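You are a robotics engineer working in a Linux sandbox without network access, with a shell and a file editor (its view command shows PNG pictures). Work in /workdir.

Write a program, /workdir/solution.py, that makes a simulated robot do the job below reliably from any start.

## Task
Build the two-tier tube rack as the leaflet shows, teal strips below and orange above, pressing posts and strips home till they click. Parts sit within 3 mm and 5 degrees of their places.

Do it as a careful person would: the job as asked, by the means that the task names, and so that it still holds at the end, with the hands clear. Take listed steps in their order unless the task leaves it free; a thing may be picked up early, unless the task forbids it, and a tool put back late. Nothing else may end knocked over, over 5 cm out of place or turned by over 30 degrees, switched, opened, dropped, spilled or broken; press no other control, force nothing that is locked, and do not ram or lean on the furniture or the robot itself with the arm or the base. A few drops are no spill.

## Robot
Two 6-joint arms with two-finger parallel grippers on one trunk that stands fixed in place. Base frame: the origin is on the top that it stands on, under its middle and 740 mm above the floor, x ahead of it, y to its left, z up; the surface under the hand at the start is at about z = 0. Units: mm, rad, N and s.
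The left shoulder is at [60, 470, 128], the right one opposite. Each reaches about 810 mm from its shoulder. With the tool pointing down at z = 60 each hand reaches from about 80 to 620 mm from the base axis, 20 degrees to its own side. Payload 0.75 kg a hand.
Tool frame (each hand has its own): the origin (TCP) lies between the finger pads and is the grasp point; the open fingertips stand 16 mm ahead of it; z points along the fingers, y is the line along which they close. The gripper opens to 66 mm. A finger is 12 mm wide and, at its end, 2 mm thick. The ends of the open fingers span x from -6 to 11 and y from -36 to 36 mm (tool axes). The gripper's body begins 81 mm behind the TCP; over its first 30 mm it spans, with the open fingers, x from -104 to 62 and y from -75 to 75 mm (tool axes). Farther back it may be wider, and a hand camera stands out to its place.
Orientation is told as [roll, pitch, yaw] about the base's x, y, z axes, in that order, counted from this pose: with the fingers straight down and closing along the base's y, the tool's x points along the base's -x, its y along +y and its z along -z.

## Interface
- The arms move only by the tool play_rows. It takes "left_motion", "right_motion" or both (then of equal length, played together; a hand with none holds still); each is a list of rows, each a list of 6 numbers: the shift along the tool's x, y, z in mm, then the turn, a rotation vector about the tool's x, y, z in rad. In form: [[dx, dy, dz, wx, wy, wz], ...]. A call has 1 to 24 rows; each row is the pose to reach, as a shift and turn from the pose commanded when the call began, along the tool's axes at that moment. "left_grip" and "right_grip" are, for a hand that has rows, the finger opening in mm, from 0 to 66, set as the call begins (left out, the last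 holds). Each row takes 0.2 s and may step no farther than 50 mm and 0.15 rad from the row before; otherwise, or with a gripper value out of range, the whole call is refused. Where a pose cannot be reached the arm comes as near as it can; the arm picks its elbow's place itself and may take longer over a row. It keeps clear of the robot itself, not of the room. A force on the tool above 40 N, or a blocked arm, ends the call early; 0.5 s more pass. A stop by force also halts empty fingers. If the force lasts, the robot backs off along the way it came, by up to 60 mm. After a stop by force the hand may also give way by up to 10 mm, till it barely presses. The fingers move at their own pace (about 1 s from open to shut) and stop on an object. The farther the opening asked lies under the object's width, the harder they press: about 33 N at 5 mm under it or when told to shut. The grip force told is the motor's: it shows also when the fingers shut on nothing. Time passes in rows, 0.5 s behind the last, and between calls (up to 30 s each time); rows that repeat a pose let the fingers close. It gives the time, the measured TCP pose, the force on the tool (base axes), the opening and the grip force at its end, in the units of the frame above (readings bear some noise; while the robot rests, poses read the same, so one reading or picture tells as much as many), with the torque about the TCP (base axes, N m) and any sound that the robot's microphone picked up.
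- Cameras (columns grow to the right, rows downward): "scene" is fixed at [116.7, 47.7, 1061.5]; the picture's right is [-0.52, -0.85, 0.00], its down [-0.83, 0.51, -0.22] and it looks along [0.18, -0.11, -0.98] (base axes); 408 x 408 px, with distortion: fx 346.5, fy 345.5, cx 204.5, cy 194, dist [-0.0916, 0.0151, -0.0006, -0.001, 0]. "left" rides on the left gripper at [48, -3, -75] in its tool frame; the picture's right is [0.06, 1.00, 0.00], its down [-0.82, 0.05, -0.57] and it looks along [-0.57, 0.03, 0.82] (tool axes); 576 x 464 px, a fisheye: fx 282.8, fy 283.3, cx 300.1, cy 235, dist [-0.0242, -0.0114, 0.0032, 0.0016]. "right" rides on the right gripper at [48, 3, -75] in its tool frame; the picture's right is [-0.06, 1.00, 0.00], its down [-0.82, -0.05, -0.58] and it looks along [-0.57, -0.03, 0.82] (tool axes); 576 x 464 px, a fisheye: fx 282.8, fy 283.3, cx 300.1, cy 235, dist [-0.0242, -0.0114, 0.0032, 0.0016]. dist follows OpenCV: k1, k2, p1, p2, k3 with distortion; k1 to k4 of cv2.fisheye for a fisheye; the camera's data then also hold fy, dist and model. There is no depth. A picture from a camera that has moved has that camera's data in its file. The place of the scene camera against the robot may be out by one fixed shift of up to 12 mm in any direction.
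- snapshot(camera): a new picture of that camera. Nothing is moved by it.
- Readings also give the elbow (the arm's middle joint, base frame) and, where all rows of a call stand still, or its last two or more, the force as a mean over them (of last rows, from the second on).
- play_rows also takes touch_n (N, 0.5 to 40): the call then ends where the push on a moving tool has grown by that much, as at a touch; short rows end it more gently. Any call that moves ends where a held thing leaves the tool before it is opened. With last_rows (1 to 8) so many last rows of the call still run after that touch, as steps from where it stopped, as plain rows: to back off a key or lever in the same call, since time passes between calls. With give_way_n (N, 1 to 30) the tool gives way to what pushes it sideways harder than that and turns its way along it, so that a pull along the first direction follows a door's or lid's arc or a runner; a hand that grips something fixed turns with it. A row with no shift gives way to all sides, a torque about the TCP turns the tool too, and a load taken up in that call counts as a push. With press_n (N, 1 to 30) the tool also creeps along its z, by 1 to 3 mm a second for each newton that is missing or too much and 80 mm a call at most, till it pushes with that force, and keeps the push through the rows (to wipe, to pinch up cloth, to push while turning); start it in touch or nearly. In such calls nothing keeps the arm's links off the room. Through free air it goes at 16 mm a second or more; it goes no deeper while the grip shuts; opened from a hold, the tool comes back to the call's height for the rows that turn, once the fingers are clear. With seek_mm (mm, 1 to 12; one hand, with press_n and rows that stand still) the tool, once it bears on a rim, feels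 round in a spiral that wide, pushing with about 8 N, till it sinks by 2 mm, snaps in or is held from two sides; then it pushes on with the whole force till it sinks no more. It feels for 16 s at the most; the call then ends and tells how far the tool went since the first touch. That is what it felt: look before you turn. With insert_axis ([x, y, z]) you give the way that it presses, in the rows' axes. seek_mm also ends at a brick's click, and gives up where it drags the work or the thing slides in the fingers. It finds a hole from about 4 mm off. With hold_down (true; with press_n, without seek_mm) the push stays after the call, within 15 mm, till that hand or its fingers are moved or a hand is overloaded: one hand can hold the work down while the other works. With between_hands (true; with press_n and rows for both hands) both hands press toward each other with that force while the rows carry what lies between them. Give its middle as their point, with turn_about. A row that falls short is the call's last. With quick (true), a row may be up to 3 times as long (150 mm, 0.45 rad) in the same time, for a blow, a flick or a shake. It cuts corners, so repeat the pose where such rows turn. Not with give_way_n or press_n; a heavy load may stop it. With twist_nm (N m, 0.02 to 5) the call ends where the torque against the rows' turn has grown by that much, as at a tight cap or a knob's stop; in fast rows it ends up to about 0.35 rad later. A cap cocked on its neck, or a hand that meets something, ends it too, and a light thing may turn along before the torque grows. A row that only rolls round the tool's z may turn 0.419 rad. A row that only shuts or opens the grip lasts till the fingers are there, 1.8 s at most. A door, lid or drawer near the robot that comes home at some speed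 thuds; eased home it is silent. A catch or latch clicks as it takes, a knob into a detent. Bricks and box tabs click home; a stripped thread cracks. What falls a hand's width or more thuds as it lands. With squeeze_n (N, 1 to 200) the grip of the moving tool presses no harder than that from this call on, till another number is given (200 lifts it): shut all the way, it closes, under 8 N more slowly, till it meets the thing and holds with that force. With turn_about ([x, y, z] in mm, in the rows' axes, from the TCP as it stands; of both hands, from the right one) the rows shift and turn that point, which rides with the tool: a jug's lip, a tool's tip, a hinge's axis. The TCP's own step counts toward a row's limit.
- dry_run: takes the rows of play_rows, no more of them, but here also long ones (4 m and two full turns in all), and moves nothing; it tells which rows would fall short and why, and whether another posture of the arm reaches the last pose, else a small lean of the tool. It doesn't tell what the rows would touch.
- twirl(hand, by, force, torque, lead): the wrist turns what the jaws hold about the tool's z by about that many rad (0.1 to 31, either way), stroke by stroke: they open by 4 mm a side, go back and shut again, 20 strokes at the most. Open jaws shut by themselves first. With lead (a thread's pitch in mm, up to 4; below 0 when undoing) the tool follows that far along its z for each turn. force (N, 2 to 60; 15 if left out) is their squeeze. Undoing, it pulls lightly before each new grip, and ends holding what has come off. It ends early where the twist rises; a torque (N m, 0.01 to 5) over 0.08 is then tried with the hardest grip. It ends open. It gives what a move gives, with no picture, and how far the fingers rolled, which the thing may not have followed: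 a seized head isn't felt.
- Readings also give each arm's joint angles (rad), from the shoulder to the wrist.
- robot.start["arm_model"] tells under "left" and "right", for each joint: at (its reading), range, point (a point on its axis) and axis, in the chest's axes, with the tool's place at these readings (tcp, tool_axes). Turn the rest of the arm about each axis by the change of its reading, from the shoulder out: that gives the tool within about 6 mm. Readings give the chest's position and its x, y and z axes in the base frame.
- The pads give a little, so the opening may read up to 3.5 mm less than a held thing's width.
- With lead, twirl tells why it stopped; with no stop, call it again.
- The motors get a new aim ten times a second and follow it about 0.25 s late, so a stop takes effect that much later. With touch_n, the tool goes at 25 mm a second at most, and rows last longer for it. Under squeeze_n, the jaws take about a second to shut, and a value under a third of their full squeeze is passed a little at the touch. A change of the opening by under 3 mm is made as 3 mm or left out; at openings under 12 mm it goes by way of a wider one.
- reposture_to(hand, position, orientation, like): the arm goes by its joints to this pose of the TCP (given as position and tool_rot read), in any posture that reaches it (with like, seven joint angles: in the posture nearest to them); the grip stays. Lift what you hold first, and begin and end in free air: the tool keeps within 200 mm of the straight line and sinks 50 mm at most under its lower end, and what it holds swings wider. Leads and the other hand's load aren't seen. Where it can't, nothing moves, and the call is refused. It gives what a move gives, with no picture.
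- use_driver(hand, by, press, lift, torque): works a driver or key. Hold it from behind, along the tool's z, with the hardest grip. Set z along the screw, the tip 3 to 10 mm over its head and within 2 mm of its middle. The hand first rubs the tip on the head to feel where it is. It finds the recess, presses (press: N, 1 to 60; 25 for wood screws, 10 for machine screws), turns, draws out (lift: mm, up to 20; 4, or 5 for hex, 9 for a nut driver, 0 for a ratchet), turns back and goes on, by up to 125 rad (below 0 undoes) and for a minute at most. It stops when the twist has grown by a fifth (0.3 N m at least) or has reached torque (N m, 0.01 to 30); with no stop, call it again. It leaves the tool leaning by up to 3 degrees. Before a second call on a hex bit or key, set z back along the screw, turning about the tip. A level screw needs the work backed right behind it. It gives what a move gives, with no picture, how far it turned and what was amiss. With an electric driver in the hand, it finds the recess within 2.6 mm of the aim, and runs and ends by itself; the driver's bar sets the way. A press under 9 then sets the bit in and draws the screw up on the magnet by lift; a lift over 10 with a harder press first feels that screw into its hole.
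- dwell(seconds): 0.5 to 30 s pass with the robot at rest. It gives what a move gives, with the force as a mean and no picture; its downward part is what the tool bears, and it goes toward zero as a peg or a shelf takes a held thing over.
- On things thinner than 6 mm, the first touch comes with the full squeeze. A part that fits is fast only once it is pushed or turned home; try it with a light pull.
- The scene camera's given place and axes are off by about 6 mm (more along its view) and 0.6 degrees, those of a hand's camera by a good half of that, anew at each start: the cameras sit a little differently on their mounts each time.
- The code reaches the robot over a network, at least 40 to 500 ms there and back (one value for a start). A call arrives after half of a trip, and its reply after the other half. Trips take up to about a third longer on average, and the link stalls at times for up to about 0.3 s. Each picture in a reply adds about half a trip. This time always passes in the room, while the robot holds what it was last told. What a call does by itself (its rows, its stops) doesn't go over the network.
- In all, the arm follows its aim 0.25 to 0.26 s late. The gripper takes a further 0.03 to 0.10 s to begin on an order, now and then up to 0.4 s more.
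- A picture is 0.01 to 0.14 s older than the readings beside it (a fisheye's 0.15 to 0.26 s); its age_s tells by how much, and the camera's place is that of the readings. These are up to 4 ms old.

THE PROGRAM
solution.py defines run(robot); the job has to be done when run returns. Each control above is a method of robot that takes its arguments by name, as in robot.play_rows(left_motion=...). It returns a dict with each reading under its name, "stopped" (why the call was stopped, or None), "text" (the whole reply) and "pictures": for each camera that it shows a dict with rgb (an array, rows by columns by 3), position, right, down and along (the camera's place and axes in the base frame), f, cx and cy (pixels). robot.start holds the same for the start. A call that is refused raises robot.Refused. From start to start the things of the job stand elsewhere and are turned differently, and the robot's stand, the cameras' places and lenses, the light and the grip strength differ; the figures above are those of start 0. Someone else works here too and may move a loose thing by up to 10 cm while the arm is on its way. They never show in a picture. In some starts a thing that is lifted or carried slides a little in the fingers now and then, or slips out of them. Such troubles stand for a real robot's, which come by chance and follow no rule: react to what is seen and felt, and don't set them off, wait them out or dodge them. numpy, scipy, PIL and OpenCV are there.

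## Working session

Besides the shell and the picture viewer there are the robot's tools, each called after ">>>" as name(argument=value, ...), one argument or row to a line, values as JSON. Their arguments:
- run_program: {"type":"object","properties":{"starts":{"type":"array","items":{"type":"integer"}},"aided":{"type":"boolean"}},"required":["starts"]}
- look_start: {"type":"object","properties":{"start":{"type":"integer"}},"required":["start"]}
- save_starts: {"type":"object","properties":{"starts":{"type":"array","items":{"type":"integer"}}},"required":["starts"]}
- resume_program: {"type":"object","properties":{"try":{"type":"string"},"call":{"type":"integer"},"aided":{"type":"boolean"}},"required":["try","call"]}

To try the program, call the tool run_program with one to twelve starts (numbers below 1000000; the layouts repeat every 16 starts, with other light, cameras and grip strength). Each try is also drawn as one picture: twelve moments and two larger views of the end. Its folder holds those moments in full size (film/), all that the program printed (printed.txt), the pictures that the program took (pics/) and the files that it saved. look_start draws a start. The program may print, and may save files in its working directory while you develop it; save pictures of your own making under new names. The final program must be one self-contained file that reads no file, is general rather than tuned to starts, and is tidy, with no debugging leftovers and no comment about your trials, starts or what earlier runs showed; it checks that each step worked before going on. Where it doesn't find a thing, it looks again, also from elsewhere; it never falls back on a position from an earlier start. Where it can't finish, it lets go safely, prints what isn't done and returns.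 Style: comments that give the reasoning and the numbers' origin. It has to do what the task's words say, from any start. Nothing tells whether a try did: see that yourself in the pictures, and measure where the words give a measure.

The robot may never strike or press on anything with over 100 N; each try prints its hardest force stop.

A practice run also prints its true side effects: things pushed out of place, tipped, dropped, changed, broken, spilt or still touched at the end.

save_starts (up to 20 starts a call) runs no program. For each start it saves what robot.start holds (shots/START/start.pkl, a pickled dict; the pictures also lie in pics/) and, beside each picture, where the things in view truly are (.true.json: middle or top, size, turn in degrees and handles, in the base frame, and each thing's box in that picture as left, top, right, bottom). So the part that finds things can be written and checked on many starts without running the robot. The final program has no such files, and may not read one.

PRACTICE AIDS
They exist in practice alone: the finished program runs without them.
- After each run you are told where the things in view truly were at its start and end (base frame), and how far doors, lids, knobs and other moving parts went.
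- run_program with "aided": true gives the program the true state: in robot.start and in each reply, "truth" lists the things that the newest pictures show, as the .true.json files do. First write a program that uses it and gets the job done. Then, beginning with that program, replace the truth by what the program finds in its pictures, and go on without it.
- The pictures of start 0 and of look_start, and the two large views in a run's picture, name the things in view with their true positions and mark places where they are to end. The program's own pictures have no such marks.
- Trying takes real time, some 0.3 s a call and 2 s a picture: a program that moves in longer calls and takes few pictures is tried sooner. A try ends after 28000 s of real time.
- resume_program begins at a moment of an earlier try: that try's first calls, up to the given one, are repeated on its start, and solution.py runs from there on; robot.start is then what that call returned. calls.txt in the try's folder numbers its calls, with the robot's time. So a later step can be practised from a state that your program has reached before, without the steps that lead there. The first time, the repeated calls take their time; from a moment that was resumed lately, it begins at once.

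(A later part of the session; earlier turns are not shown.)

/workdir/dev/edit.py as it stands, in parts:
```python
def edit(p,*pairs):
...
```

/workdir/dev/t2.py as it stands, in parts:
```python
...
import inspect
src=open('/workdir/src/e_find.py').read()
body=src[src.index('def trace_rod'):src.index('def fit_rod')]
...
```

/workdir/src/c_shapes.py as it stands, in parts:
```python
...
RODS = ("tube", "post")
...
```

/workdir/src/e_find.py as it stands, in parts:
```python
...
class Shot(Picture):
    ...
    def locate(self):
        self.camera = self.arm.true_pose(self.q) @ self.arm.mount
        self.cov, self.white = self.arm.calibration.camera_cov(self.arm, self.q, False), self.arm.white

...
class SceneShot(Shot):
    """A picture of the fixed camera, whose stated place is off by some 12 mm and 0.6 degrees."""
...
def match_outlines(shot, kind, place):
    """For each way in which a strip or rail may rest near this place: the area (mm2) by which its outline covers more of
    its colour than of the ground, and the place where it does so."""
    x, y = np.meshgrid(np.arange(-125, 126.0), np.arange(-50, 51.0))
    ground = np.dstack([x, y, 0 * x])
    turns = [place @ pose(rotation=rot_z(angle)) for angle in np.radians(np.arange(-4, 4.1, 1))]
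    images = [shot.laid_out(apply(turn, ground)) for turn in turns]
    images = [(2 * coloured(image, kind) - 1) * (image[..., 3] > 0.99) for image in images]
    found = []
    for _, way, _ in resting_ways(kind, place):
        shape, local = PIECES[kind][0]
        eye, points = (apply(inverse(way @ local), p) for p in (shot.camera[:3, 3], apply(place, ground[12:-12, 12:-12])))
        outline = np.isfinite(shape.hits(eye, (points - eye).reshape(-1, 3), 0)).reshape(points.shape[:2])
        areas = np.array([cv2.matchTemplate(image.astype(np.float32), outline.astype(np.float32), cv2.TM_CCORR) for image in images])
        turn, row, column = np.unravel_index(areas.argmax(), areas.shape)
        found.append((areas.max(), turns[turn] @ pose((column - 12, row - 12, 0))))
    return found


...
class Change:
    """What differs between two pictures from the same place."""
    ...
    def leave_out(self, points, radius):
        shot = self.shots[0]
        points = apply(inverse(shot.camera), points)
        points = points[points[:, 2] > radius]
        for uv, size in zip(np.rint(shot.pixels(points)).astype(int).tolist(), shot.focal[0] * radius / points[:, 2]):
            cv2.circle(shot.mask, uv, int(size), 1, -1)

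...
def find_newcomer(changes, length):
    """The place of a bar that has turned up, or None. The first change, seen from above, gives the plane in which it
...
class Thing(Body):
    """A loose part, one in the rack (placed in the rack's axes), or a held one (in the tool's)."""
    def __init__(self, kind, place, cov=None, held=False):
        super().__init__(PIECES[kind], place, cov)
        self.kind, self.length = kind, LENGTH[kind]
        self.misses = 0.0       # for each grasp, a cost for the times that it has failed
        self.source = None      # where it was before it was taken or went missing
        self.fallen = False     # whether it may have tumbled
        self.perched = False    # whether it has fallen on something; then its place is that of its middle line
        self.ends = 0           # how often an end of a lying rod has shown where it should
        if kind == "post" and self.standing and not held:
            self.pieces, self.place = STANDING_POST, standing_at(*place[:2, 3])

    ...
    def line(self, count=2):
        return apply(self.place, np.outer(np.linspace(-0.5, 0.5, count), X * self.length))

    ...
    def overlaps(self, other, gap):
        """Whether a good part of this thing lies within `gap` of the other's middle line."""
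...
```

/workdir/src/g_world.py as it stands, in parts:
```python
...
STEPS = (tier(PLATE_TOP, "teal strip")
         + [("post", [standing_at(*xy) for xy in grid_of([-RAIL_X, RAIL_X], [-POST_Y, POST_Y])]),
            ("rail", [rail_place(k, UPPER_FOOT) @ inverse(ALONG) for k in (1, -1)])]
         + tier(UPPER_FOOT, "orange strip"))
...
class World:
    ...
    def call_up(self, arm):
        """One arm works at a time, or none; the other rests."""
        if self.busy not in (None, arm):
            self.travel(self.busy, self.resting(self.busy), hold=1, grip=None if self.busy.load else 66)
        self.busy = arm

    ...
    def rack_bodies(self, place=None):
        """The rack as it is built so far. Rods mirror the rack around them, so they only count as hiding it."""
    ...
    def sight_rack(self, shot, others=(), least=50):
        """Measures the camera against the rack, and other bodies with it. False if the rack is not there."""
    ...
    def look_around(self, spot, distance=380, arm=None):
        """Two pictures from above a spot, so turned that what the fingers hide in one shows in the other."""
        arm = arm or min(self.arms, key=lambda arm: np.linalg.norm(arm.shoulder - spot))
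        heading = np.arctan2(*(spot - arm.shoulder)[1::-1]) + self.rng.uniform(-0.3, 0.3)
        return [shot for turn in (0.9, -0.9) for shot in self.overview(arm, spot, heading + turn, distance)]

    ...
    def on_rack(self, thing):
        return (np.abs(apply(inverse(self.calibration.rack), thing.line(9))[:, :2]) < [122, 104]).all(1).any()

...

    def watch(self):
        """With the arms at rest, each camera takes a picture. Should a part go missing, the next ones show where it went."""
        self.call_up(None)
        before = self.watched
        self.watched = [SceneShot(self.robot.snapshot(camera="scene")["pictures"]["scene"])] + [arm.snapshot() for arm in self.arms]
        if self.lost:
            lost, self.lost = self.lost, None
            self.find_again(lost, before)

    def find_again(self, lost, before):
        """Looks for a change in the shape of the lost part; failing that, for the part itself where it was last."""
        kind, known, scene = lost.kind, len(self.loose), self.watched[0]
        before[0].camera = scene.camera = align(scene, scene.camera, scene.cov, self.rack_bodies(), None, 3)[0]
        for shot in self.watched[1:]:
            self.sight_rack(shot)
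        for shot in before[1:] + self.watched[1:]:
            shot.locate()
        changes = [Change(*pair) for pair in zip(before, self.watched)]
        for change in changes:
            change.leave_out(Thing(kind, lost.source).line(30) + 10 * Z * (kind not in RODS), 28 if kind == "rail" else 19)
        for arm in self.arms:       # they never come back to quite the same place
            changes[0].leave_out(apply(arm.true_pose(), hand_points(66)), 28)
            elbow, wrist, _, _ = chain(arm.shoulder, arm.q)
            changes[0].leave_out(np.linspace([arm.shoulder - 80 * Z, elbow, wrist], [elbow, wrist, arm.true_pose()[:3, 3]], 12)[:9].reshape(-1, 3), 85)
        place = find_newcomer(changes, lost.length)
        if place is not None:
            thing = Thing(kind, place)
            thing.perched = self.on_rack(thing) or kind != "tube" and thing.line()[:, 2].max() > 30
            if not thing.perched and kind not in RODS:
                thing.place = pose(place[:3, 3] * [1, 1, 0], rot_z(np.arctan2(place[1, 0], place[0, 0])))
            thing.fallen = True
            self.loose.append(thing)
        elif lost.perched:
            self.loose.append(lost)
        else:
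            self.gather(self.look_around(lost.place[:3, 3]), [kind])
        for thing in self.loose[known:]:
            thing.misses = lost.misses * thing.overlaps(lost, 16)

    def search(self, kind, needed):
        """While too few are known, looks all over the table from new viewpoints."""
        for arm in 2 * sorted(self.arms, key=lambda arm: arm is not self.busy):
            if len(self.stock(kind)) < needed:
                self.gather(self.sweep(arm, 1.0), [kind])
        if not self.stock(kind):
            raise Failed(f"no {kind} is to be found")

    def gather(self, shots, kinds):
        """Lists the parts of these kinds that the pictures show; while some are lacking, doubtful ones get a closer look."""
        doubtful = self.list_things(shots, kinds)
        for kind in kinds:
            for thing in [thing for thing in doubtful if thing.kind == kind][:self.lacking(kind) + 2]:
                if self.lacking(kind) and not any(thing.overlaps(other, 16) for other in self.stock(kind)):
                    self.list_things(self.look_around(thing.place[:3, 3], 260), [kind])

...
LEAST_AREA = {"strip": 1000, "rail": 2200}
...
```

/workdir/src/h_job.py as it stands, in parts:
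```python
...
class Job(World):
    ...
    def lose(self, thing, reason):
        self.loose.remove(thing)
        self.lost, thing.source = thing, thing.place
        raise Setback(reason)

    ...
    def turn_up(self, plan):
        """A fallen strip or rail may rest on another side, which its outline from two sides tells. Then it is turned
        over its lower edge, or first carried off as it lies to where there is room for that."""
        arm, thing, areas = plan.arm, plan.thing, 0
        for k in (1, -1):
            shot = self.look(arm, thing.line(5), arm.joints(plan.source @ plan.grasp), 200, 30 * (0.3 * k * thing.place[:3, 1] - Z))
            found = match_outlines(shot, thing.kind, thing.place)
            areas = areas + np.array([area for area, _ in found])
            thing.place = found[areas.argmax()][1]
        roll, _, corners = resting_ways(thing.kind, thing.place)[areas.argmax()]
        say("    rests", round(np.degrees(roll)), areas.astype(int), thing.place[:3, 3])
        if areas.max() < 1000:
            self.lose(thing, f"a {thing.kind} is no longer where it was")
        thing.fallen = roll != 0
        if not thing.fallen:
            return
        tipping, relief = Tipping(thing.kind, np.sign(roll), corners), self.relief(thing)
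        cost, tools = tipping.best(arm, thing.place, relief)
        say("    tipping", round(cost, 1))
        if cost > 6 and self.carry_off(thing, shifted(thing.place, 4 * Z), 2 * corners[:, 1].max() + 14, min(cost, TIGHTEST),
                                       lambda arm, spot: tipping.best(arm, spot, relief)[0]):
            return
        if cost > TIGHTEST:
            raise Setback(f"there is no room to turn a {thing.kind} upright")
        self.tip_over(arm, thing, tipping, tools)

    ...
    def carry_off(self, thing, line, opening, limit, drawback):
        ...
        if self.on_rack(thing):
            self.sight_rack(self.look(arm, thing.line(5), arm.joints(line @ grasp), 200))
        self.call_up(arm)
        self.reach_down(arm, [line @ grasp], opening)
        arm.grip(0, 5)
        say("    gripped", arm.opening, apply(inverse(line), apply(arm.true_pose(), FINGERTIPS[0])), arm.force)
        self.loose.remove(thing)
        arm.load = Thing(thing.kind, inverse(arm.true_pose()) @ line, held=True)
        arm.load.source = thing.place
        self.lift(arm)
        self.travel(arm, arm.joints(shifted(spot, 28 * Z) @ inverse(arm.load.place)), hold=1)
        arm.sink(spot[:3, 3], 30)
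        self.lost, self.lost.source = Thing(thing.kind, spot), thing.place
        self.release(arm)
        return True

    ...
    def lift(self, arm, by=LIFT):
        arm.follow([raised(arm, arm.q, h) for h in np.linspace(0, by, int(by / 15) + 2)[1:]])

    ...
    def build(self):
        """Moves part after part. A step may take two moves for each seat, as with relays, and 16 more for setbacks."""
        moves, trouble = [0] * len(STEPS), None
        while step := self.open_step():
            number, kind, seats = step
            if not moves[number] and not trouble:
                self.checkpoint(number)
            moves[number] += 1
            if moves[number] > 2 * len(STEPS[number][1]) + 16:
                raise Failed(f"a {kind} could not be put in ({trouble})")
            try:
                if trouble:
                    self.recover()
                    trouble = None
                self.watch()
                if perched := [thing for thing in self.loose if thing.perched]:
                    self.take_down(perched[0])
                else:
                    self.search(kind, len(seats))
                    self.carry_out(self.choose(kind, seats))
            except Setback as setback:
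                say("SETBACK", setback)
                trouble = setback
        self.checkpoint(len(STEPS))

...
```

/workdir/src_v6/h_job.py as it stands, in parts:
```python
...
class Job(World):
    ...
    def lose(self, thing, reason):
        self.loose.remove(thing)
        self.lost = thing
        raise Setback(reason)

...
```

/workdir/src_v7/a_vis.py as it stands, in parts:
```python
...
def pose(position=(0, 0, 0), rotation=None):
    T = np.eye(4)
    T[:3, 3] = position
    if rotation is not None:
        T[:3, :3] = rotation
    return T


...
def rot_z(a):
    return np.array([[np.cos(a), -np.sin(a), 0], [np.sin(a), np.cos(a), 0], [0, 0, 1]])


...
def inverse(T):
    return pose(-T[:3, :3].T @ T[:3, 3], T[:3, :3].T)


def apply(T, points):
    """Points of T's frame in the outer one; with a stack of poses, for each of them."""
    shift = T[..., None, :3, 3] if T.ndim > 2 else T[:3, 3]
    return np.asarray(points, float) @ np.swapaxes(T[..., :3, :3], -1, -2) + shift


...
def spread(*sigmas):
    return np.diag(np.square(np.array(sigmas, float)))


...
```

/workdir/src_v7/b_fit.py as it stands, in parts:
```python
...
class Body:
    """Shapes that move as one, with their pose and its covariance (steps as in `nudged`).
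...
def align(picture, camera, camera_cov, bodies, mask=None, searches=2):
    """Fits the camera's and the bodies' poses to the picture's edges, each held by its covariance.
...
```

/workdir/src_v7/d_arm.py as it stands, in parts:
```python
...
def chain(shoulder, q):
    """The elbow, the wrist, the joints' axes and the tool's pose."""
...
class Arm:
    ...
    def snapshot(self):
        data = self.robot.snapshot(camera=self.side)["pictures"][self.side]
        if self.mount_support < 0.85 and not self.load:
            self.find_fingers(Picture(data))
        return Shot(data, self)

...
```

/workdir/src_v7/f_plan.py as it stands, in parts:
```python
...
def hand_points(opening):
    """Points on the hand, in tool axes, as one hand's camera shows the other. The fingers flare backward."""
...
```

View /workdir/pics/m.png

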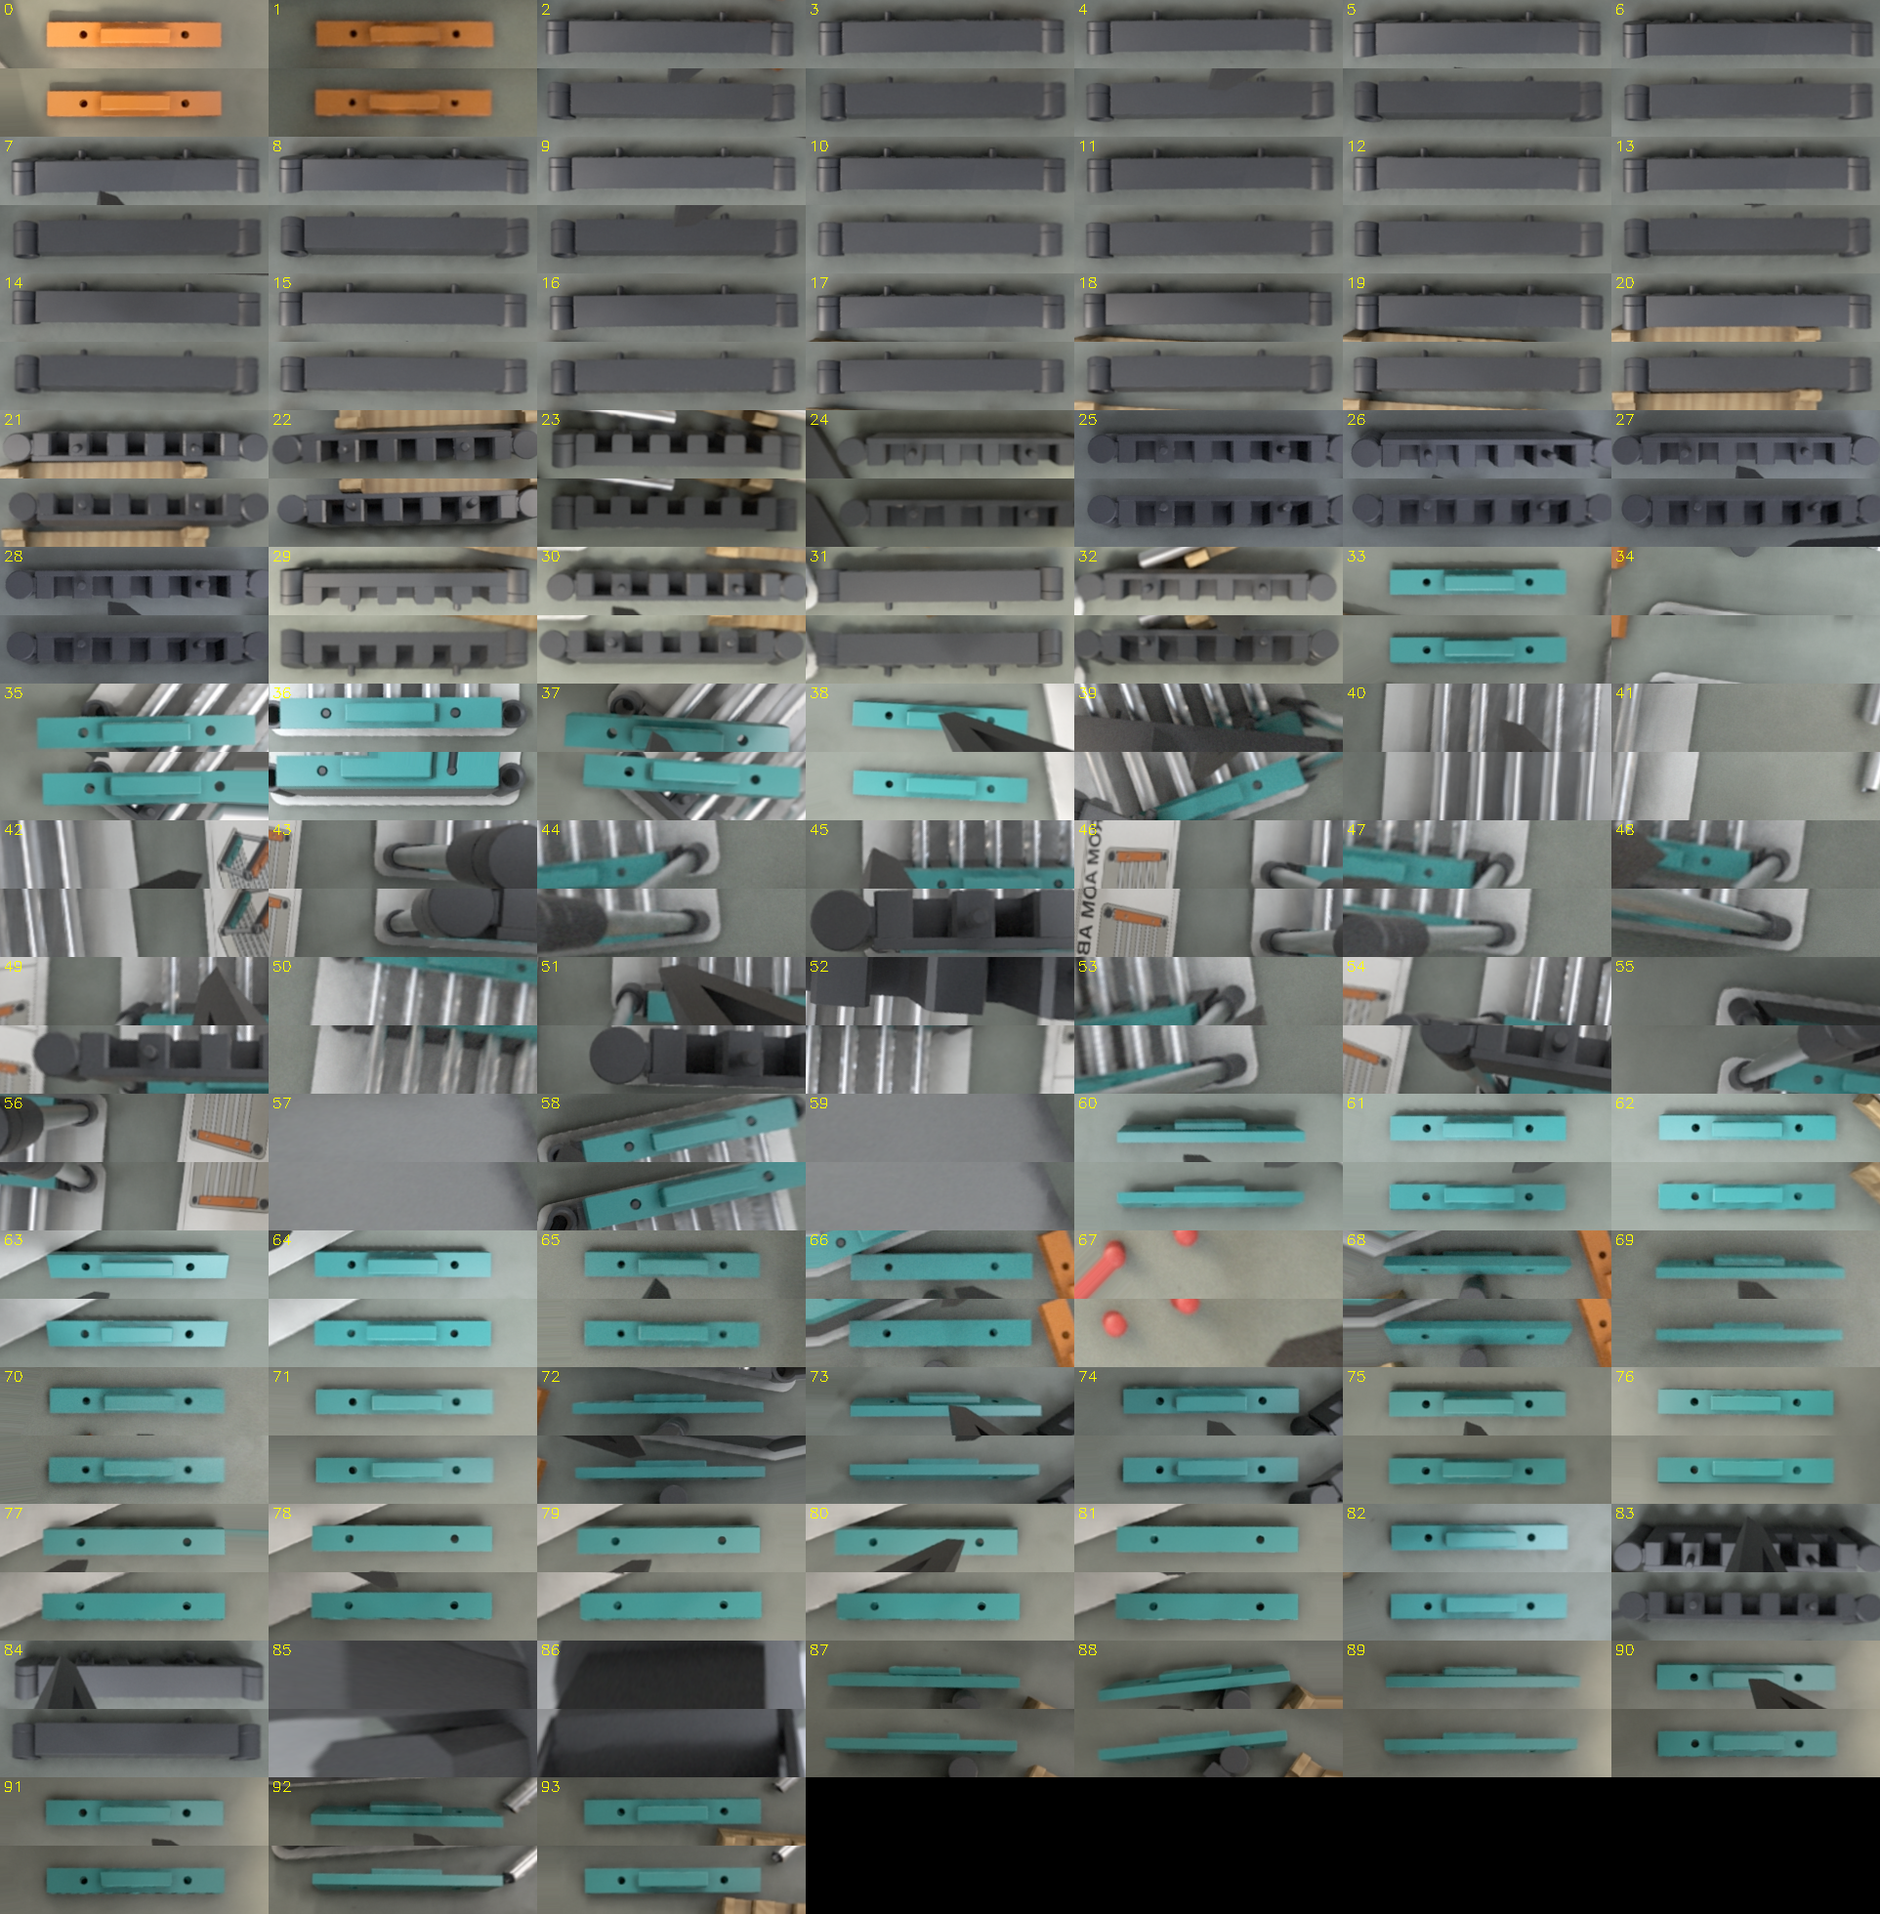

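```bash
cd /workdir; python3 - <<'E'
exec(open('/workdir/dev/edit.py').read())
edit('e_find.py',
('''    its colour than of the ground, and the place where it does so."""''','''    its colour than of the ground, and the place where it does so. A rail's lit side may be as bright as the table, and
    its shadow as dark as the rest of it; so each of its edge points that is found counts as 30 mm2 more."""'''),
('''        found.append((areas.max(), turns[turn] @ pose((column - 12, row - 12, 0))))
''','''        best, edges = turns[turn] @ pose((column - 12, row - 12, 0)), 0
        if kind == "rail":
            body = Body([(shape, inverse(place) @ way @ local)], best, spread(4, 4, 1.2, 0.02, 0.01, 0.03))
            align(shot, shot.camera, np.zeros((6, 6)), [body], shot.mask, 3)
            edges = body.evidence
        found.append((areas.max() + 30 * edges, best))
'''),
("        self.source = None      # where it was before it was taken or went missing\n","        self.source = None      # where it was before it was taken\n"))
edit('g_world.py',
(('    def watch(self):','    def search(self, kind, needed):'),'''    def watch(self):
        """With the arms at rest, each camera takes a picture. Should a part fall, the next ones show where it went."""
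        self.call_up(None)
        shots = [SceneShot(self.robot.snapshot(camera="scene")["pictures"]["scene"])] + [arm.snapshot() for arm in self.arms]
        if self.lost:
            lost, self.lost = self.lost, None
            self.find_again(lost, shots)
        if not any(thing.perched for thing in self.loose):      # such a part may yet be lost again
            self.watched = shots

    def find_again(self, lost, shots):
        """A part that has been in the hand shows as a change in the pictures; failing that, it is sought where it was last."""
        known, thing = len(self.loose), None if lost.source is None else self.newcomer(lost, shots)
        if thing or lost.perched:
            self.loose.append(thing or lost)
        else:
            self.gather(self.look_around(lost.place[:3, 3]), [lost.kind])
        for thing in self.loose[known:]:
            thing.misses = lost.misses * thing.overlaps(lost, 16)

    def newcomer(self, lost, shots):
        kind, scene = lost.kind, shots[0]
        self.watched[0].camera = scene.camera = align(scene, scene.camera, scene.cov, self.rack_bodies(), None, 3)[0]
        for shot in shots[1:]:
            self.sight_rack(shot)
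        for shot in self.watched[1:] + shots[1:]:
            shot.locate()
        changes = [Change(*pair) for pair in zip(self.watched, shots)]
        for change in changes:
            change.leave_out(Thing(kind, lost.source).line(30) + 10 * Z * (kind not in RODS), 28 if kind == "rail" else 19)
        for arm in self.arms:       # they never come back to quite the same place
            elbow, wrist, _, tool = chain(arm.shoulder, arm.q)
            links = np.linspace([arm.shoulder - 80 * Z, elbow, wrist], [elbow, wrist, tool[:3, 3]], 12)[:9]
            changes[0].leave_out(links.reshape(-1, 3), 85)
            changes[0].leave_out(apply(tool, hand_points(66)), 28)
        place = find_newcomer(changes, lost.length)
        if place is None:
            return None
        thing = Thing(kind, place)
        thing.fallen, thing.perched = True, self.on_rack(thing) or kind != "tube" and thing.line()[:, 2].max() > 30
        if thing.perched:
            thing.source = lost.source
        elif kind not in RODS:
            thing.place = pose(place[:3, 3] * [1, 1, 0], rot_z(np.arctan2(place[1, 0], place[0, 0])))
        return thing

'''))
edit('h_job.py',
("        self.lost, thing.source = thing, thing.place\n","        self.lost = thing\n"),
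("        if areas.max() < 1000:\n","        if areas.max() < 1.2 * LEAST_AREA[thing.kind.split()[-1]]:\n"),
("        arm.load.source = thing.place\n        self.lift(arm)","        arm.load.source = source = thing.place if thing.source is None else thing.source\n        arm.load.perched = thing.perched\n        self.lift(arm)"),
("self.lost, self.lost.source = Thing(thing.kind, spot), thing.place","self.lost, self.lost.source = Thing(thing.kind, spot), source"),
("""        moves, trouble = [0] * len(STEPS), None
""","""        moves, bumps, trouble = [0] * len(STEPS), 0, None
"""),
("""            if moves[number] > 2 * len(STEPS[number][1]) + 16:
""","""            if moves[number] > 2 * len(STEPS[number][1]) + 16 or bumps > 4:
"""),
("""                trouble = setback
""","""                trouble, bumps = setback, bumps + ("force on the tool" in str(setback))
"""),
('''and 16 more for setbacks."""''','''and 16 more for setbacks;
        but an arm that keeps running into things is not sent there again."""'''),
)
edit('h_job.py',("        arm.load.perched = thing.perched\n",""))
E
grep -n "perched\|\.source" src/*.py | grep -v "plan.source" | cut -c1-170; python3 dev/build.py
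```

```text
src/e_find.py:345:        self.source = None      # where it was before it was taken
src/e_find.py:347:        self.perched = False    # whether it has fallen on something; then its place is that of its middle line
src/f_plan.py:227:        self.grasp, self.source, self.target = grasps.poses[i], starts[self.arm][1][i], ends[self.arm][1][i]
src/g_world.py:239:        if not any(thing.perched for thing in self.loose):      # such a part may yet be lost again
src/g_world.py:244:        known, thing = len(self.loose), None if lost.source is None else self.newcomer(lost, shots)
src/g_world.py:245:        if thing or lost.perched:
src/g_world.py:261:            change.leave_out(Thing(kind, lost.source).line(30) + 10 * Z * (kind not in RODS), 28 if kind == "rail" else 19)
src/g_world.py:271:        thing.fallen, thing.perched = True, self.on_rack(thing) or kind != "tube" and thing.line()[:, 2].max() > 30
src/g_world.py:272:        if thing.perched:
src/g_world.py:273:            thing.source = lost.source
src/h_job.py:141:            thing.perched = thing.line()[:, 2].max() > 13
src/h_job.py:142:            if thing.perched:
src/h_job.py:218:        arm.load.source = source = thing.place if thing.source is None else thing.source
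src/h_job.py:222:        self.lost, self.lost.source = Thing(thing.kind, spot), source
src/h_job.py:302:        load, place = arm.load, arm.load.source
src/h_job.py:515:            part.place, part.perched = self.calibration.rack @ part.place, True
src/h_job.py:591:                if perched := [thing for thing in self.loose if thing.perched]:
src/h_job.py:592:                    self.take_down(perched[0])
```

>>> run_program(
  starts=[54,60,68,73,87,88,89,90],
  aided=true,
)

```text
start 54: the program ran to its end; ended at 1157 s after 897 calls; force stops 0; side effects: none; picture: runs/026_start54/film.png
truly, at the start (base frame, mm): white rack base middle [390.0, -97.0, 20.0], turned -95.0 degrees; long bright tube middle [248.0, 170.0, 22.0], turned -90.0 degrees; long bright tube middle [194.0, 189.0, 6.0], turned 103.0 degrees; long bright tube middle [310.0, 170.0, 22.0], turned -90.0 degrees; long bright tube middle [341.0, 170.0, 22.0], turned -90.0 degrees; long bright tube middle [516.0, 258.0, 6.0], turned 92.0 degrees; long bright tube middle [153.0, -97.0, 6.0], turned 123.0 degrees; long bright tube middle [470.0, -566.0, 11.0], turned -97.0 degrees; long bright tube middle [263.0, -357.0, 22.0], turned -86.0 degrees; long bright tube middle [111.0, -294.0, 6.0], turned 37.0 degrees; long bright tube middle [519.0, -476.0, 6.0], turned 87.0 degrees; black side rail middle [428.0, 210.0, 17.0], turned -2.0 degrees; black side rail middle [396.0, -386.0, 17.0], turned 8.0 degrees; short bright post middle [220.0, -540.0, 71.0], turned 91.0 degrees; short bright post middle [266.0, -539.0, 71.0], turned 91.0 degrees; short bright post middle [311.0, -538.0, 71.0], turned 91.0 degrees
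truly, at the end (base frame, mm): white rack base middle [390.0, -97.0, 20.0], turned -95.0 degrees; long bright tube middle [445.0, -102.0, 136.0], turned -95.0 degrees; long bright tube middle [334.0, -93.0, 24.0], turned -95.0 degrees; long bright tube middle [363.0, -94.0, 136.0], turned -95.0 degrees; long bright tube middle [334.0, -92.0, 136.0], turned -95.0 degrees; long bright tube middle [362.0, -95.0, 24.0], turned 85.0 degrees; long bright tube middle [418.0, -98.0, 136.0], turned 85.0 degrees; long bright tube middle [418.0, -98.0, 24.0], turned -95.0 degrees; long bright tube middle [390.0, -96.0, 136.0], turned -95.0 degrees; long bright tube middle [446.0, -101.0, 24.0], turned -95.0 degrees; long bright tube middle [390.0, -96.0, 24.0], turned 85.0 degrees; black side rail middle [399.0, 8.0, 135.0], turned -95.0 degrees; black side rail middle [381.0, -201.0, 135.0], turned 85.0 degrees; short bright post middle [467.0, -209.0, 71.0], turned 175.0 degrees; short bright post middle [294.0, -194.0, 71.0], turned 174.0 degrees; short bright post middle [312.0, 15.0, 71.0], turned 156.0 degrees
The rack is built.

start 60: the program ran to its end; ended at 1094 s after 846 calls; force stops 0; side effects: none; picture: runs/026_start60/film.png
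truly, at the start (base frame, mm): white rack base middle [399.0, -14.0, 20.0], turned 93.0 degrees; long bright tube middle [248.0, 271.0, 22.0], turned -91.0 degrees; long bright tube middle [279.0, 270.0, 22.0], turned -91.0 degrees; long bright tube middle [219.0, 27.0, 6.0], turned 97.0 degrees; long bright tube middle [181.0, 309.0, 6.0], turned 88.0 degrees; long bright tube middle [372.0, 268.0, 22.0], turned -91.0 degrees; long bright tube middle [342.0, -493.0, 6.0], turned 175.0 degrees; long bright tube middle [271.0, -273.0, 22.0], turned -91.0 degrees; long bright tube middle [302.0, -274.0, 22.0], turned -91.0 degrees; long bright tube middle [151.0, -215.0, 6.0], turned -70.0 degrees; long bright tube middle [450.0, -251.0, 19.0], turned 27.0 degrees; black side rail middle [431.0, 291.0, 17.0], turned -8.0 degrees; black side rail middle [518.0, -369.0, 17.0], turned -93.0 degrees; short bright post middle [276.0, -435.0, 71.0], turned 90.0 degrees; short bright post middle [322.0, -435.0, 71.0], turned 90.0 degrees; short bright post middle [368.0, -435.0, 71.0], turned 90.0 degrees
truly, at the end (base frame, mm): white rack base middle [399.0, -14.0, 20.0], turned 93.0 degrees; long bright tube middle [372.0, -16.0, 24.0], turned 93.0 degrees; long bright tube middle [400.0, -14.0, 24.0], turned 93.0 degrees; long bright tube middle [400.0, -13.0, 136.0], turned 93.0 degrees; long bright tube middle [427.0, -12.0, 24.0], turned -87.0 degrees; long bright tube middle [344.0, -16.0, 136.0], turned -87.0 degrees; long bright tube middle [428.0, -13.0, 136.0], turned 93.0 degrees; long bright tube middle [456.0, -11.0, 136.0], turned -87.0 degrees; long bright tube middle [372.0, -14.0, 136.0], turned -87.0 degrees; long bright tube middle [343.0, -18.0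, 24.0], turned 93.0 degrees; long bright tube middle [455.0, -12.0, 24.0], turned -87.0 degrees; black side rail middle [395.0, 91.0, 135.0], turned -87.0 degrees; black side rail middle [405.0, -119.0, 135.0], turned 93.0 degrees; short bright post middle [481.0, 95.0, 71.0], turned -166.0 degrees; short bright post middle [307.0, 86.0, 71.0], turned 81.0 degrees; short bright post middle [318.0, -123.0, 71.0], turned -24.0 degrees
The rack is built.

start 68: the program ran to its end; ended at 1371 s after 917 calls; force stops 0; side effects: none; picture: runs/026_start68/film.png
truly, at the start (base frame, mm): white rack base middle [373.0, -13.0, 20.0], turned -87.0 degrees; long bright tube middle [126.0, 247.0, 6.0], turned 42.0 degrees; long bright tube middle [256.0, 292.0, 22.0], turned -110.0 degrees; long bright tube middle [285.0, 281.0, 22.0], turned -110.0 degrees; long bright tube middle [315.0, 271.0, 22.0], turned -110.0 degrees; long bright tube middle [526.0, 343.0, 14.0], turned 67.0 degrees; long bright tube middle [81.0, -200.0, 9.0], turned -43.0 degrees; long bright tube middle [166.0, -14.0, 6.0], turned 135.0 degrees; long bright tube middle [325.0, -519.0, 6.0], turned 7.0 degrees; long bright tube middle [262.0, -276.0, 22.0], turned -103.0 degrees; long bright tube middle [478.0, -288.0, 14.0], turned -180.0 degrees; black side rail middle [426.0, 308.0, 17.0], turned 2.0 degrees; black side rail middle [550.0, -463.0, 17.0], turned -146.0 degrees; short bright post middle [307.0, -426.0, 71.0], turned 85.0 degrees; short bright post middle [352.0, -430.0, 71.0], turned 85.0 degrees; short bright post middle [398.0, -434.0, 71.0], turned 85.0 degrees
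truly, at the end (base frame, mm): white rack base middle [373.0, -14.0, 20.0], turned -87.0 degrees; long bright tube middle [318.0, -17.0, 24.0], turned -87.0 degrees; long bright tube middle [402.0, -11.0, 136.0], turned -87.0 degrees; long bright tube middle [346.0, -16.0, 136.0], turned 93.0 degrees; long bright tube middle [317.0, -15.0, 136.0], turned -87.0 degrees; long bright tube middle [374.0, -13.0, 24.0], turned 93.0 degrees; long bright tube middle [401.0, -12.0, 24.0], turned -87.0 degrees; long bright tube middle [429.0, -10.0, 24.0], turned 93.0 degrees; long bright tube middle [430.0, -11.0, 136.0], turned -87.0 degrees; long bright tube middle [373.0, -14.0, 136.0], turned 93.0 degrees; long bright tube middle [346.0, -16.0, 24.0], turned 93.0 degrees; black side rail middle [368.0, 92.0, 135.0], turned -87.0 degrees; black side rail middle [379.0, -118.0, 135.0], turned 93.0 degrees; short bright post middle [466.0, -114.0, 71.0], turned 7.0 degrees; short bright post middle [292.0, -123.0, 71.0], turned 137.0 degrees; short bright post middle [281.0, 87.0, 71.0], turned 52.0 degrees
The rack is built.

start 73: the program ran to its end; ended at 1277 s after 831 calls; force stops 0; side effects: none; picture: runs/026_start73/film.png
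truly, at the start (base frame, mm): white rack base middle [351.0, -16.0, 20.0], turned 177.0 degrees; long bright tube middle [248.0, 270.0, 22.0], turned -90.0 degrees; long bright tube middle [501.0, 226.0, 6.0], turned -88.0 degrees; long bright tube middle [310.0, 270.0, 22.0], turned -90.0 degrees; long bright tube middle [423.0, 284.0, 6.0], turned 96.0 degrees; long bright tube middle [372.0, 270.0, 22.0], turned -90.0 degrees; long bright tube middle [161.0, -185.0, 6.0], turned 95.0 degrees; long bright tube middle [214.0, -303.0, 6.0], turned -92.0 degrees; long bright tube middle [310.0, -270.0, 22.0], turned -90.0 degrees; long bright tube middle [574.0, -347.0, 6.0], turned 122.0 degrees; long bright tube middle [372.0, -270.0, 22.0], turned -90.0 degrees; black side rail middle [172.0, 262.0, 17.0], turned -174.0 degrees; black side rail middle [434.0, -289.0, 17.0], turned 2.0 degrees; short bright post middle [293.0, -483.0, 71.0], turned 106.0 degrees; short bright post middle [337.0, -471.0, 71.0], turned 106.0 degrees; short bright post middle [381.0, -459.0, 71.0], turned 106.0 degrees
truly, at the end (base frame, mm): white rack base middle [351.0, -16.0, 20.0], turned 177.0 degrees; long bright tube middle [355.0, 40.0, 136.0], turned 177.0 degrees; long bright tube middle [354.0, 12.0, 24.0], turned -3.0 degrees; long bright tube middle [352.0, 12.0, 136.0], turned -3.0 degrees; long bright tube middle [352.0, -16.0, 24.0], turned -3.0 degrees; long bright tube middle [354.0, 40.0, 24.0], turned 177.0 degrees; long bright tube middle [351.0, -44.0, 24.0], turned 177.0 degrees; long bright tube middle [348.0, -72.0, 136.0], turned 177.0 degrees; long bright tube middle [351.0, -44.0, 136.0], turned -3.0 degrees; long bright tube middle [349.0,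 -72.0, 24.0], turned -3.0 degrees; long bright tube middle [350.0, -16.0, 136.0], turned 177.0 degrees; black side rail middle [246.0, -10.0, 135.0], turned -3.0 degrees; black side rail middle [456.0, -22.0, 135.0], turned 177.0 degrees; short bright post middle [251.0, 77.0, 71.0], turned -63.0 degrees; short bright post middle [242.0, -97.0, 71.0], turned 65.0 degrees; short bright post middle [451.0, -108.0, 71.0], turned 69.0 degrees
The rack is built.

start 87: the program ran to its end; ended at 1727 s after 934 calls; force stops 0; side effects: none; picture: runs/026_start87/film.png
truly, at the start (base frame, mm): white rack base middle [369.0, -54.0, 20.0], turned -86.0 degrees; long bright tube middle [170.0, 181.0, 10.0], turned -130.0 degrees; long bright tube middle [279.0, 219.0, 22.0], turned -85.0 degrees; long bright tube middle [310.0, 222.0, 22.0], turned -85.0 degrees; long bright tube middle [341.0, 225.0, 22.0], turned -85.0 degrees; long bright tube middle [372.0, 227.0, 22.0], turned -85.0 degrees; long bright tube middle [200.0, -192.0, 6.0], turned -78.0 degrees; long bright tube middle [186.0, -453.0, 6.0], turned 80.0 degrees; long bright tube middle [310.0, -320.0, 22.0], turned -90.0 degrees; long bright tube middle [588.0, -447.0, 14.0], turned -52.0 degrees; long bright tube middle [372.0, -320.0, 22.0], turned -90.0 degrees; black side rail middle [474.0, 206.0, 17.0], turned -24.0 degrees; black side rail middle [430.0, -310.0, 17.0], turned 0.0 degrees; short bright post middle [255.0, -481.0, 71.0], turned 89.0 degrees; short bright post middle [301.0, -482.0, 71.0], turned 89.0 degrees; short bright post middle [347.0, -483.0, 71.0], turned 89.0 degrees
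truly, at the end (base frame, mm): white rack base middle [367.0, -52.0, 20.0], turned -87.0 degrees; long bright tube middle [338.0, -53.0, 24.0], turned -87.0 degrees; long bright tube middle [339.0, -54.0, 136.0], turned -87.0 degrees; long bright tube middle [422.0, -50.0, 136.0], turned -87.0 degrees; long bright tube middle [311.0, -56.0, 136.0], turned -87.0 degrees; long bright tube middle [311.0, -56.0, 24.0], turned 93.0 degrees; long bright tube middle [366.0, -53.0, 24.0], turned 93.0 degrees; long bright tube middle [395.0, -51.0, 136.0], turned -87.0 degrees; long bright tube middle [423.0, -49.0, 24.0], turned -87.0 degrees; long bright tube middle [395.0, -51.0, 24.0], turned 93.0 degrees; long bright tube middle [367.0, -53.0, 136.0], turned 93.0 degrees; black side rail middle [361.0, 53.0, 135.0], turned -87.0 degrees; black side rail middle [373.0, -157.0, 135.0], turned 93.0 degrees; short bright post middle [274.0, 48.0, 71.0], turned 98.0 degrees; short bright post middle [460.0, -152.0, 71.0], turned -9.0 degrees; short bright post middle [286.0, -162.0, 71.0], turned -22.0 degrees
The rack is built.

start 88: the program ran to its end; ended at 1200 s after 928 calls; force stops 0; side effects: none; picture: runs/026_start88/film.png
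truly, at the start (base frame, mm): white rack base middle [355.0, -60.0, 20.0], turned -88.0 degrees; long bright tube middle [151.0, -23.0, 6.0], turned -128.0 degrees; long bright tube middle [521.0, 264.0, 6.0], turned 126.0 degrees; long bright tube middle [112.0, 175.0, 10.0], turned -127.0 degrees; long bright tube middle [275.0, 263.0, 22.0], turned -71.0 degrees; long bright tube middle [304.0, 273.0, 22.0], turned -71.0 degrees; long bright tube middle [248.0, -320.0, 22.0], turned -90.0 degrees; long bright tube middle [200.0, -418.0, 6.0], turned -95.0 degrees; long bright tube middle [524.0, -338.0, 18.0], turned 78.0 degrees; long bright tube middle [341.0, -320.0, 22.0], turned -90.0 degrees; long bright tube middle [372.0, -320.0, 22.0], turned -90.0 degrees; black side rail middle [392.0, 230.0, 17.0], turned 1.0 degrees; black side rail middle [436.0, -346.0, 17.0], turned -4.0 degrees; short bright post middle [373.0, -546.0, 71.0], turned 103.0 degrees; short bright post middle [463.0, -525.0, 71.0], turned 103.0 degrees; short bright post middle [508.0, -515.0, 71.0], turned 103.0 degrees
truly, at the end (base frame, mm): white rack base middle [356.0, -57.0, 20.0], turned -87.0 degrees; long bright tube middle [356.0, -56.0, 24.0], turned 93.0 degrees; long bright tube middle [329.0, -59.0, 136.0], turned 93.0 degrees; long bright tube middle [301.0, -60.0, 24.0], turned 93.0 degrees; long bright tube middle [385.0, -56.0, 136.0], turned -87.0 degrees; long bright tube middle [357.0, -57.0, 136.0], turned -87.0 degrees; long bright tube middle [384.0, -55.0, 24.0], turned -87.0 degrees; long bright tube middle [413.0, -55.0, 24.0], turned -87.0 degrees; long bright tube middle [328.0, -59.0, 24.0], turned -87.0 degrees; long bright tube middle [301.0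, -60.0, 136.0], turned -87.0 degrees; long bright tube middle [413.0, -54.0, 136.0], turned 93.0 degrees; black side rail middle [352.0, 48.0, 135.0], turned -87.0 degrees; black side rail middle [362.0, -162.0, 135.0], turned 93.0 degrees; short bright post middle [438.0, 52.0, 71.0], turned 171.0 degrees; short bright post middle [265.0, 44.0, 71.0], turned -58.0 degrees; short bright post middle [448.0, -158.0, 71.0], turned -164.0 degrees
The rack is built.

start 89: the program ran to its end; ended at 1048 s after 755 calls; force stops 0; side effects: none; picture: runs/026_start89/film.png
truly, at the start (base frame, mm): white rack base middle [351.0, -16.0, 20.0], turned 177.0 degrees; long bright tube middle [248.0, 270.0, 22.0], turned -90.0 degrees; long bright tube middle [501.0, 226.0, 6.0], turned -88.0 degrees; long bright tube middle [310.0, 270.0, 22.0], turned -90.0 degrees; long bright tube middle [423.0, 284.0, 6.0], turned 96.0 degrees; long bright tube middle [372.0, 270.0, 22.0], turned -90.0 degrees; long bright tube middle [161.0, -185.0, 6.0], turned 95.0 degrees; long bright tube middle [214.0, -303.0, 6.0], turned -92.0 degrees; long bright tube middle [310.0, -270.0, 22.0], turned -90.0 degrees; long bright tube middle [574.0, -346.0, 6.0], turned 122.0 degrees; long bright tube middle [372.0, -270.0, 22.0], turned -90.0 degrees; black side rail middle [172.0, 262.0, 17.0], turned -174.0 degrees; black side rail middle [434.0, -289.0, 17.0], turned 2.0 degrees; short bright post middle [293.0, -483.0, 71.0], turned 106.0 degrees; short bright post middle [337.0, -471.0, 71.0], turned 106.0 degrees; short bright post middle [382.0, -458.0, 71.0], turned 106.0 degrees
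truly, at the end (base frame, mm): white rack base middle [351.0, -16.0, 20.0], turned 177.0 degrees; long bright tube middle [354.0, 12.0, 136.0], turned -3.0 degrees; long bright tube middle [354.0, 40.0, 24.0], turned -3.0 degrees; long bright tube middle [353.0, 40.0, 136.0], turned -3.0 degrees; long bright tube middle [352.0, -17.0, 24.0], turned 177.0 degrees; long bright tube middle [352.0, -16.0, 136.0], turned 177.0 degrees; long bright tube middle [349.0, -72.0, 24.0], turned -3.0 degrees; long bright tube middle [348.0, -44.0, 136.0], turned -3.0 degrees; long bright tube middle [349.0, -72.0, 136.0], turned 177.0 degrees; long bright tube middle [350.0, -44.0, 24.0], turned -3.0 degrees; long bright tube middle [353.0, 12.0, 24.0], turned -3.0 degrees; black side rail middle [246.0, -10.0, 135.0], turned -3.0 degrees; black side rail middle [456.0, -22.0, 135.0], turned 177.0 degrees; short bright post middle [251.0, 77.0, 71.0], turned -62.0 degrees; short bright post middle [241.0, -97.0, 71.0], turned 72.0 degrees; short bright post middle [451.0, -109.0, 71.0], turned -63.0 degrees
The rack is built.

start 90: the program ran to its end; ended at 1350 s after 838 calls; force stops 0; side effects: none; picture: runs/026_start90/film.png
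truly, at the start (base frame, mm): white rack base middle [277.0, 22.0, 20.0], turned -1.0 degrees; long bright tube middle [206.0, 300.0, 22.0], turned -93.0 degrees; long bright tube middle [237.0, 299.0, 22.0], turned -93.0 degrees; long bright tube middle [268.0, 297.0, 22.0], turned -93.0 degrees; long bright tube middle [469.0, 249.0, 6.0], turned 87.0 degrees; long bright tube middle [330.0, 294.0, 22.0], turned -93.0 degrees; long bright tube middle [293.0, -272.0, 22.0], turned -100.0 degrees; long bright tube middle [212.0, -207.0, 6.0], turned 33.0 degrees; long bright tube middle [354.0, -283.0, 22.0], turned -100.0 degrees; long bright tube middle [574.0, -393.0, 12.0], turned 86.0 degrees; long bright tube middle [474.0, -410.0, 6.0], turned 90.0 degrees; black side rail middle [382.0, 306.0, 17.0], turned -3.0 degrees; black side rail middle [477.0, -3.0, 17.0], turned 153.0 degrees; short bright post middle [197.0, -466.0, 71.0], turned 86.0 degrees; short bright post middle [243.0, -469.0, 71.0], turned 86.0 degrees; short bright post middle [289.0, -471.0, 71.0], turned 86.0 degrees
truly, at the end (base frame, mm): white rack base middle [277.0, 22.0, 20.0], turned -1.0 degrees; long bright tube middle [279.0, 49.0, 136.0], turned 179.0 degrees; long bright tube middle [279.0, 78.0, 136.0], turned -1.0 degrees; long bright tube middle [278.0, -6.0, 136.0], turned -1.0 degrees; long bright tube middle [277.0, -7.0, 24.0], turned 179.0 degrees; long bright tube middle [279.0, 77.0, 24.0], turned 179.0 degrees; long bright tube middle [277.0, -34.0, 136.0], turned -1.0 degrees; long bright tube middle [278.0, 50.0, 24.0], turned 179.0 degrees; long bright tube middle [276.0, 22.0, 136.0], turned -1.0 degrees; long bright tube middle [277.0, -34.0, 24.0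], turned -1.0 degrees; long bright tube middle [278.0, 22.0, 24.0], turned -1.0 degrees; black side rail middle [382.0, 20.0, 135.0], turned 179.0 degrees; black side rail middle [172.0, 24.0, 135.0], turned -1.0 degrees; short bright post middle [381.0, -67.0, 71.0], turned -68.0 degrees; short bright post middle [171.0, -63.0, 71.0], turned 70.0 degrees; short bright post middle [173.0, 111.0, 71.0], turned -1.0 degrees
The rack is built.
```

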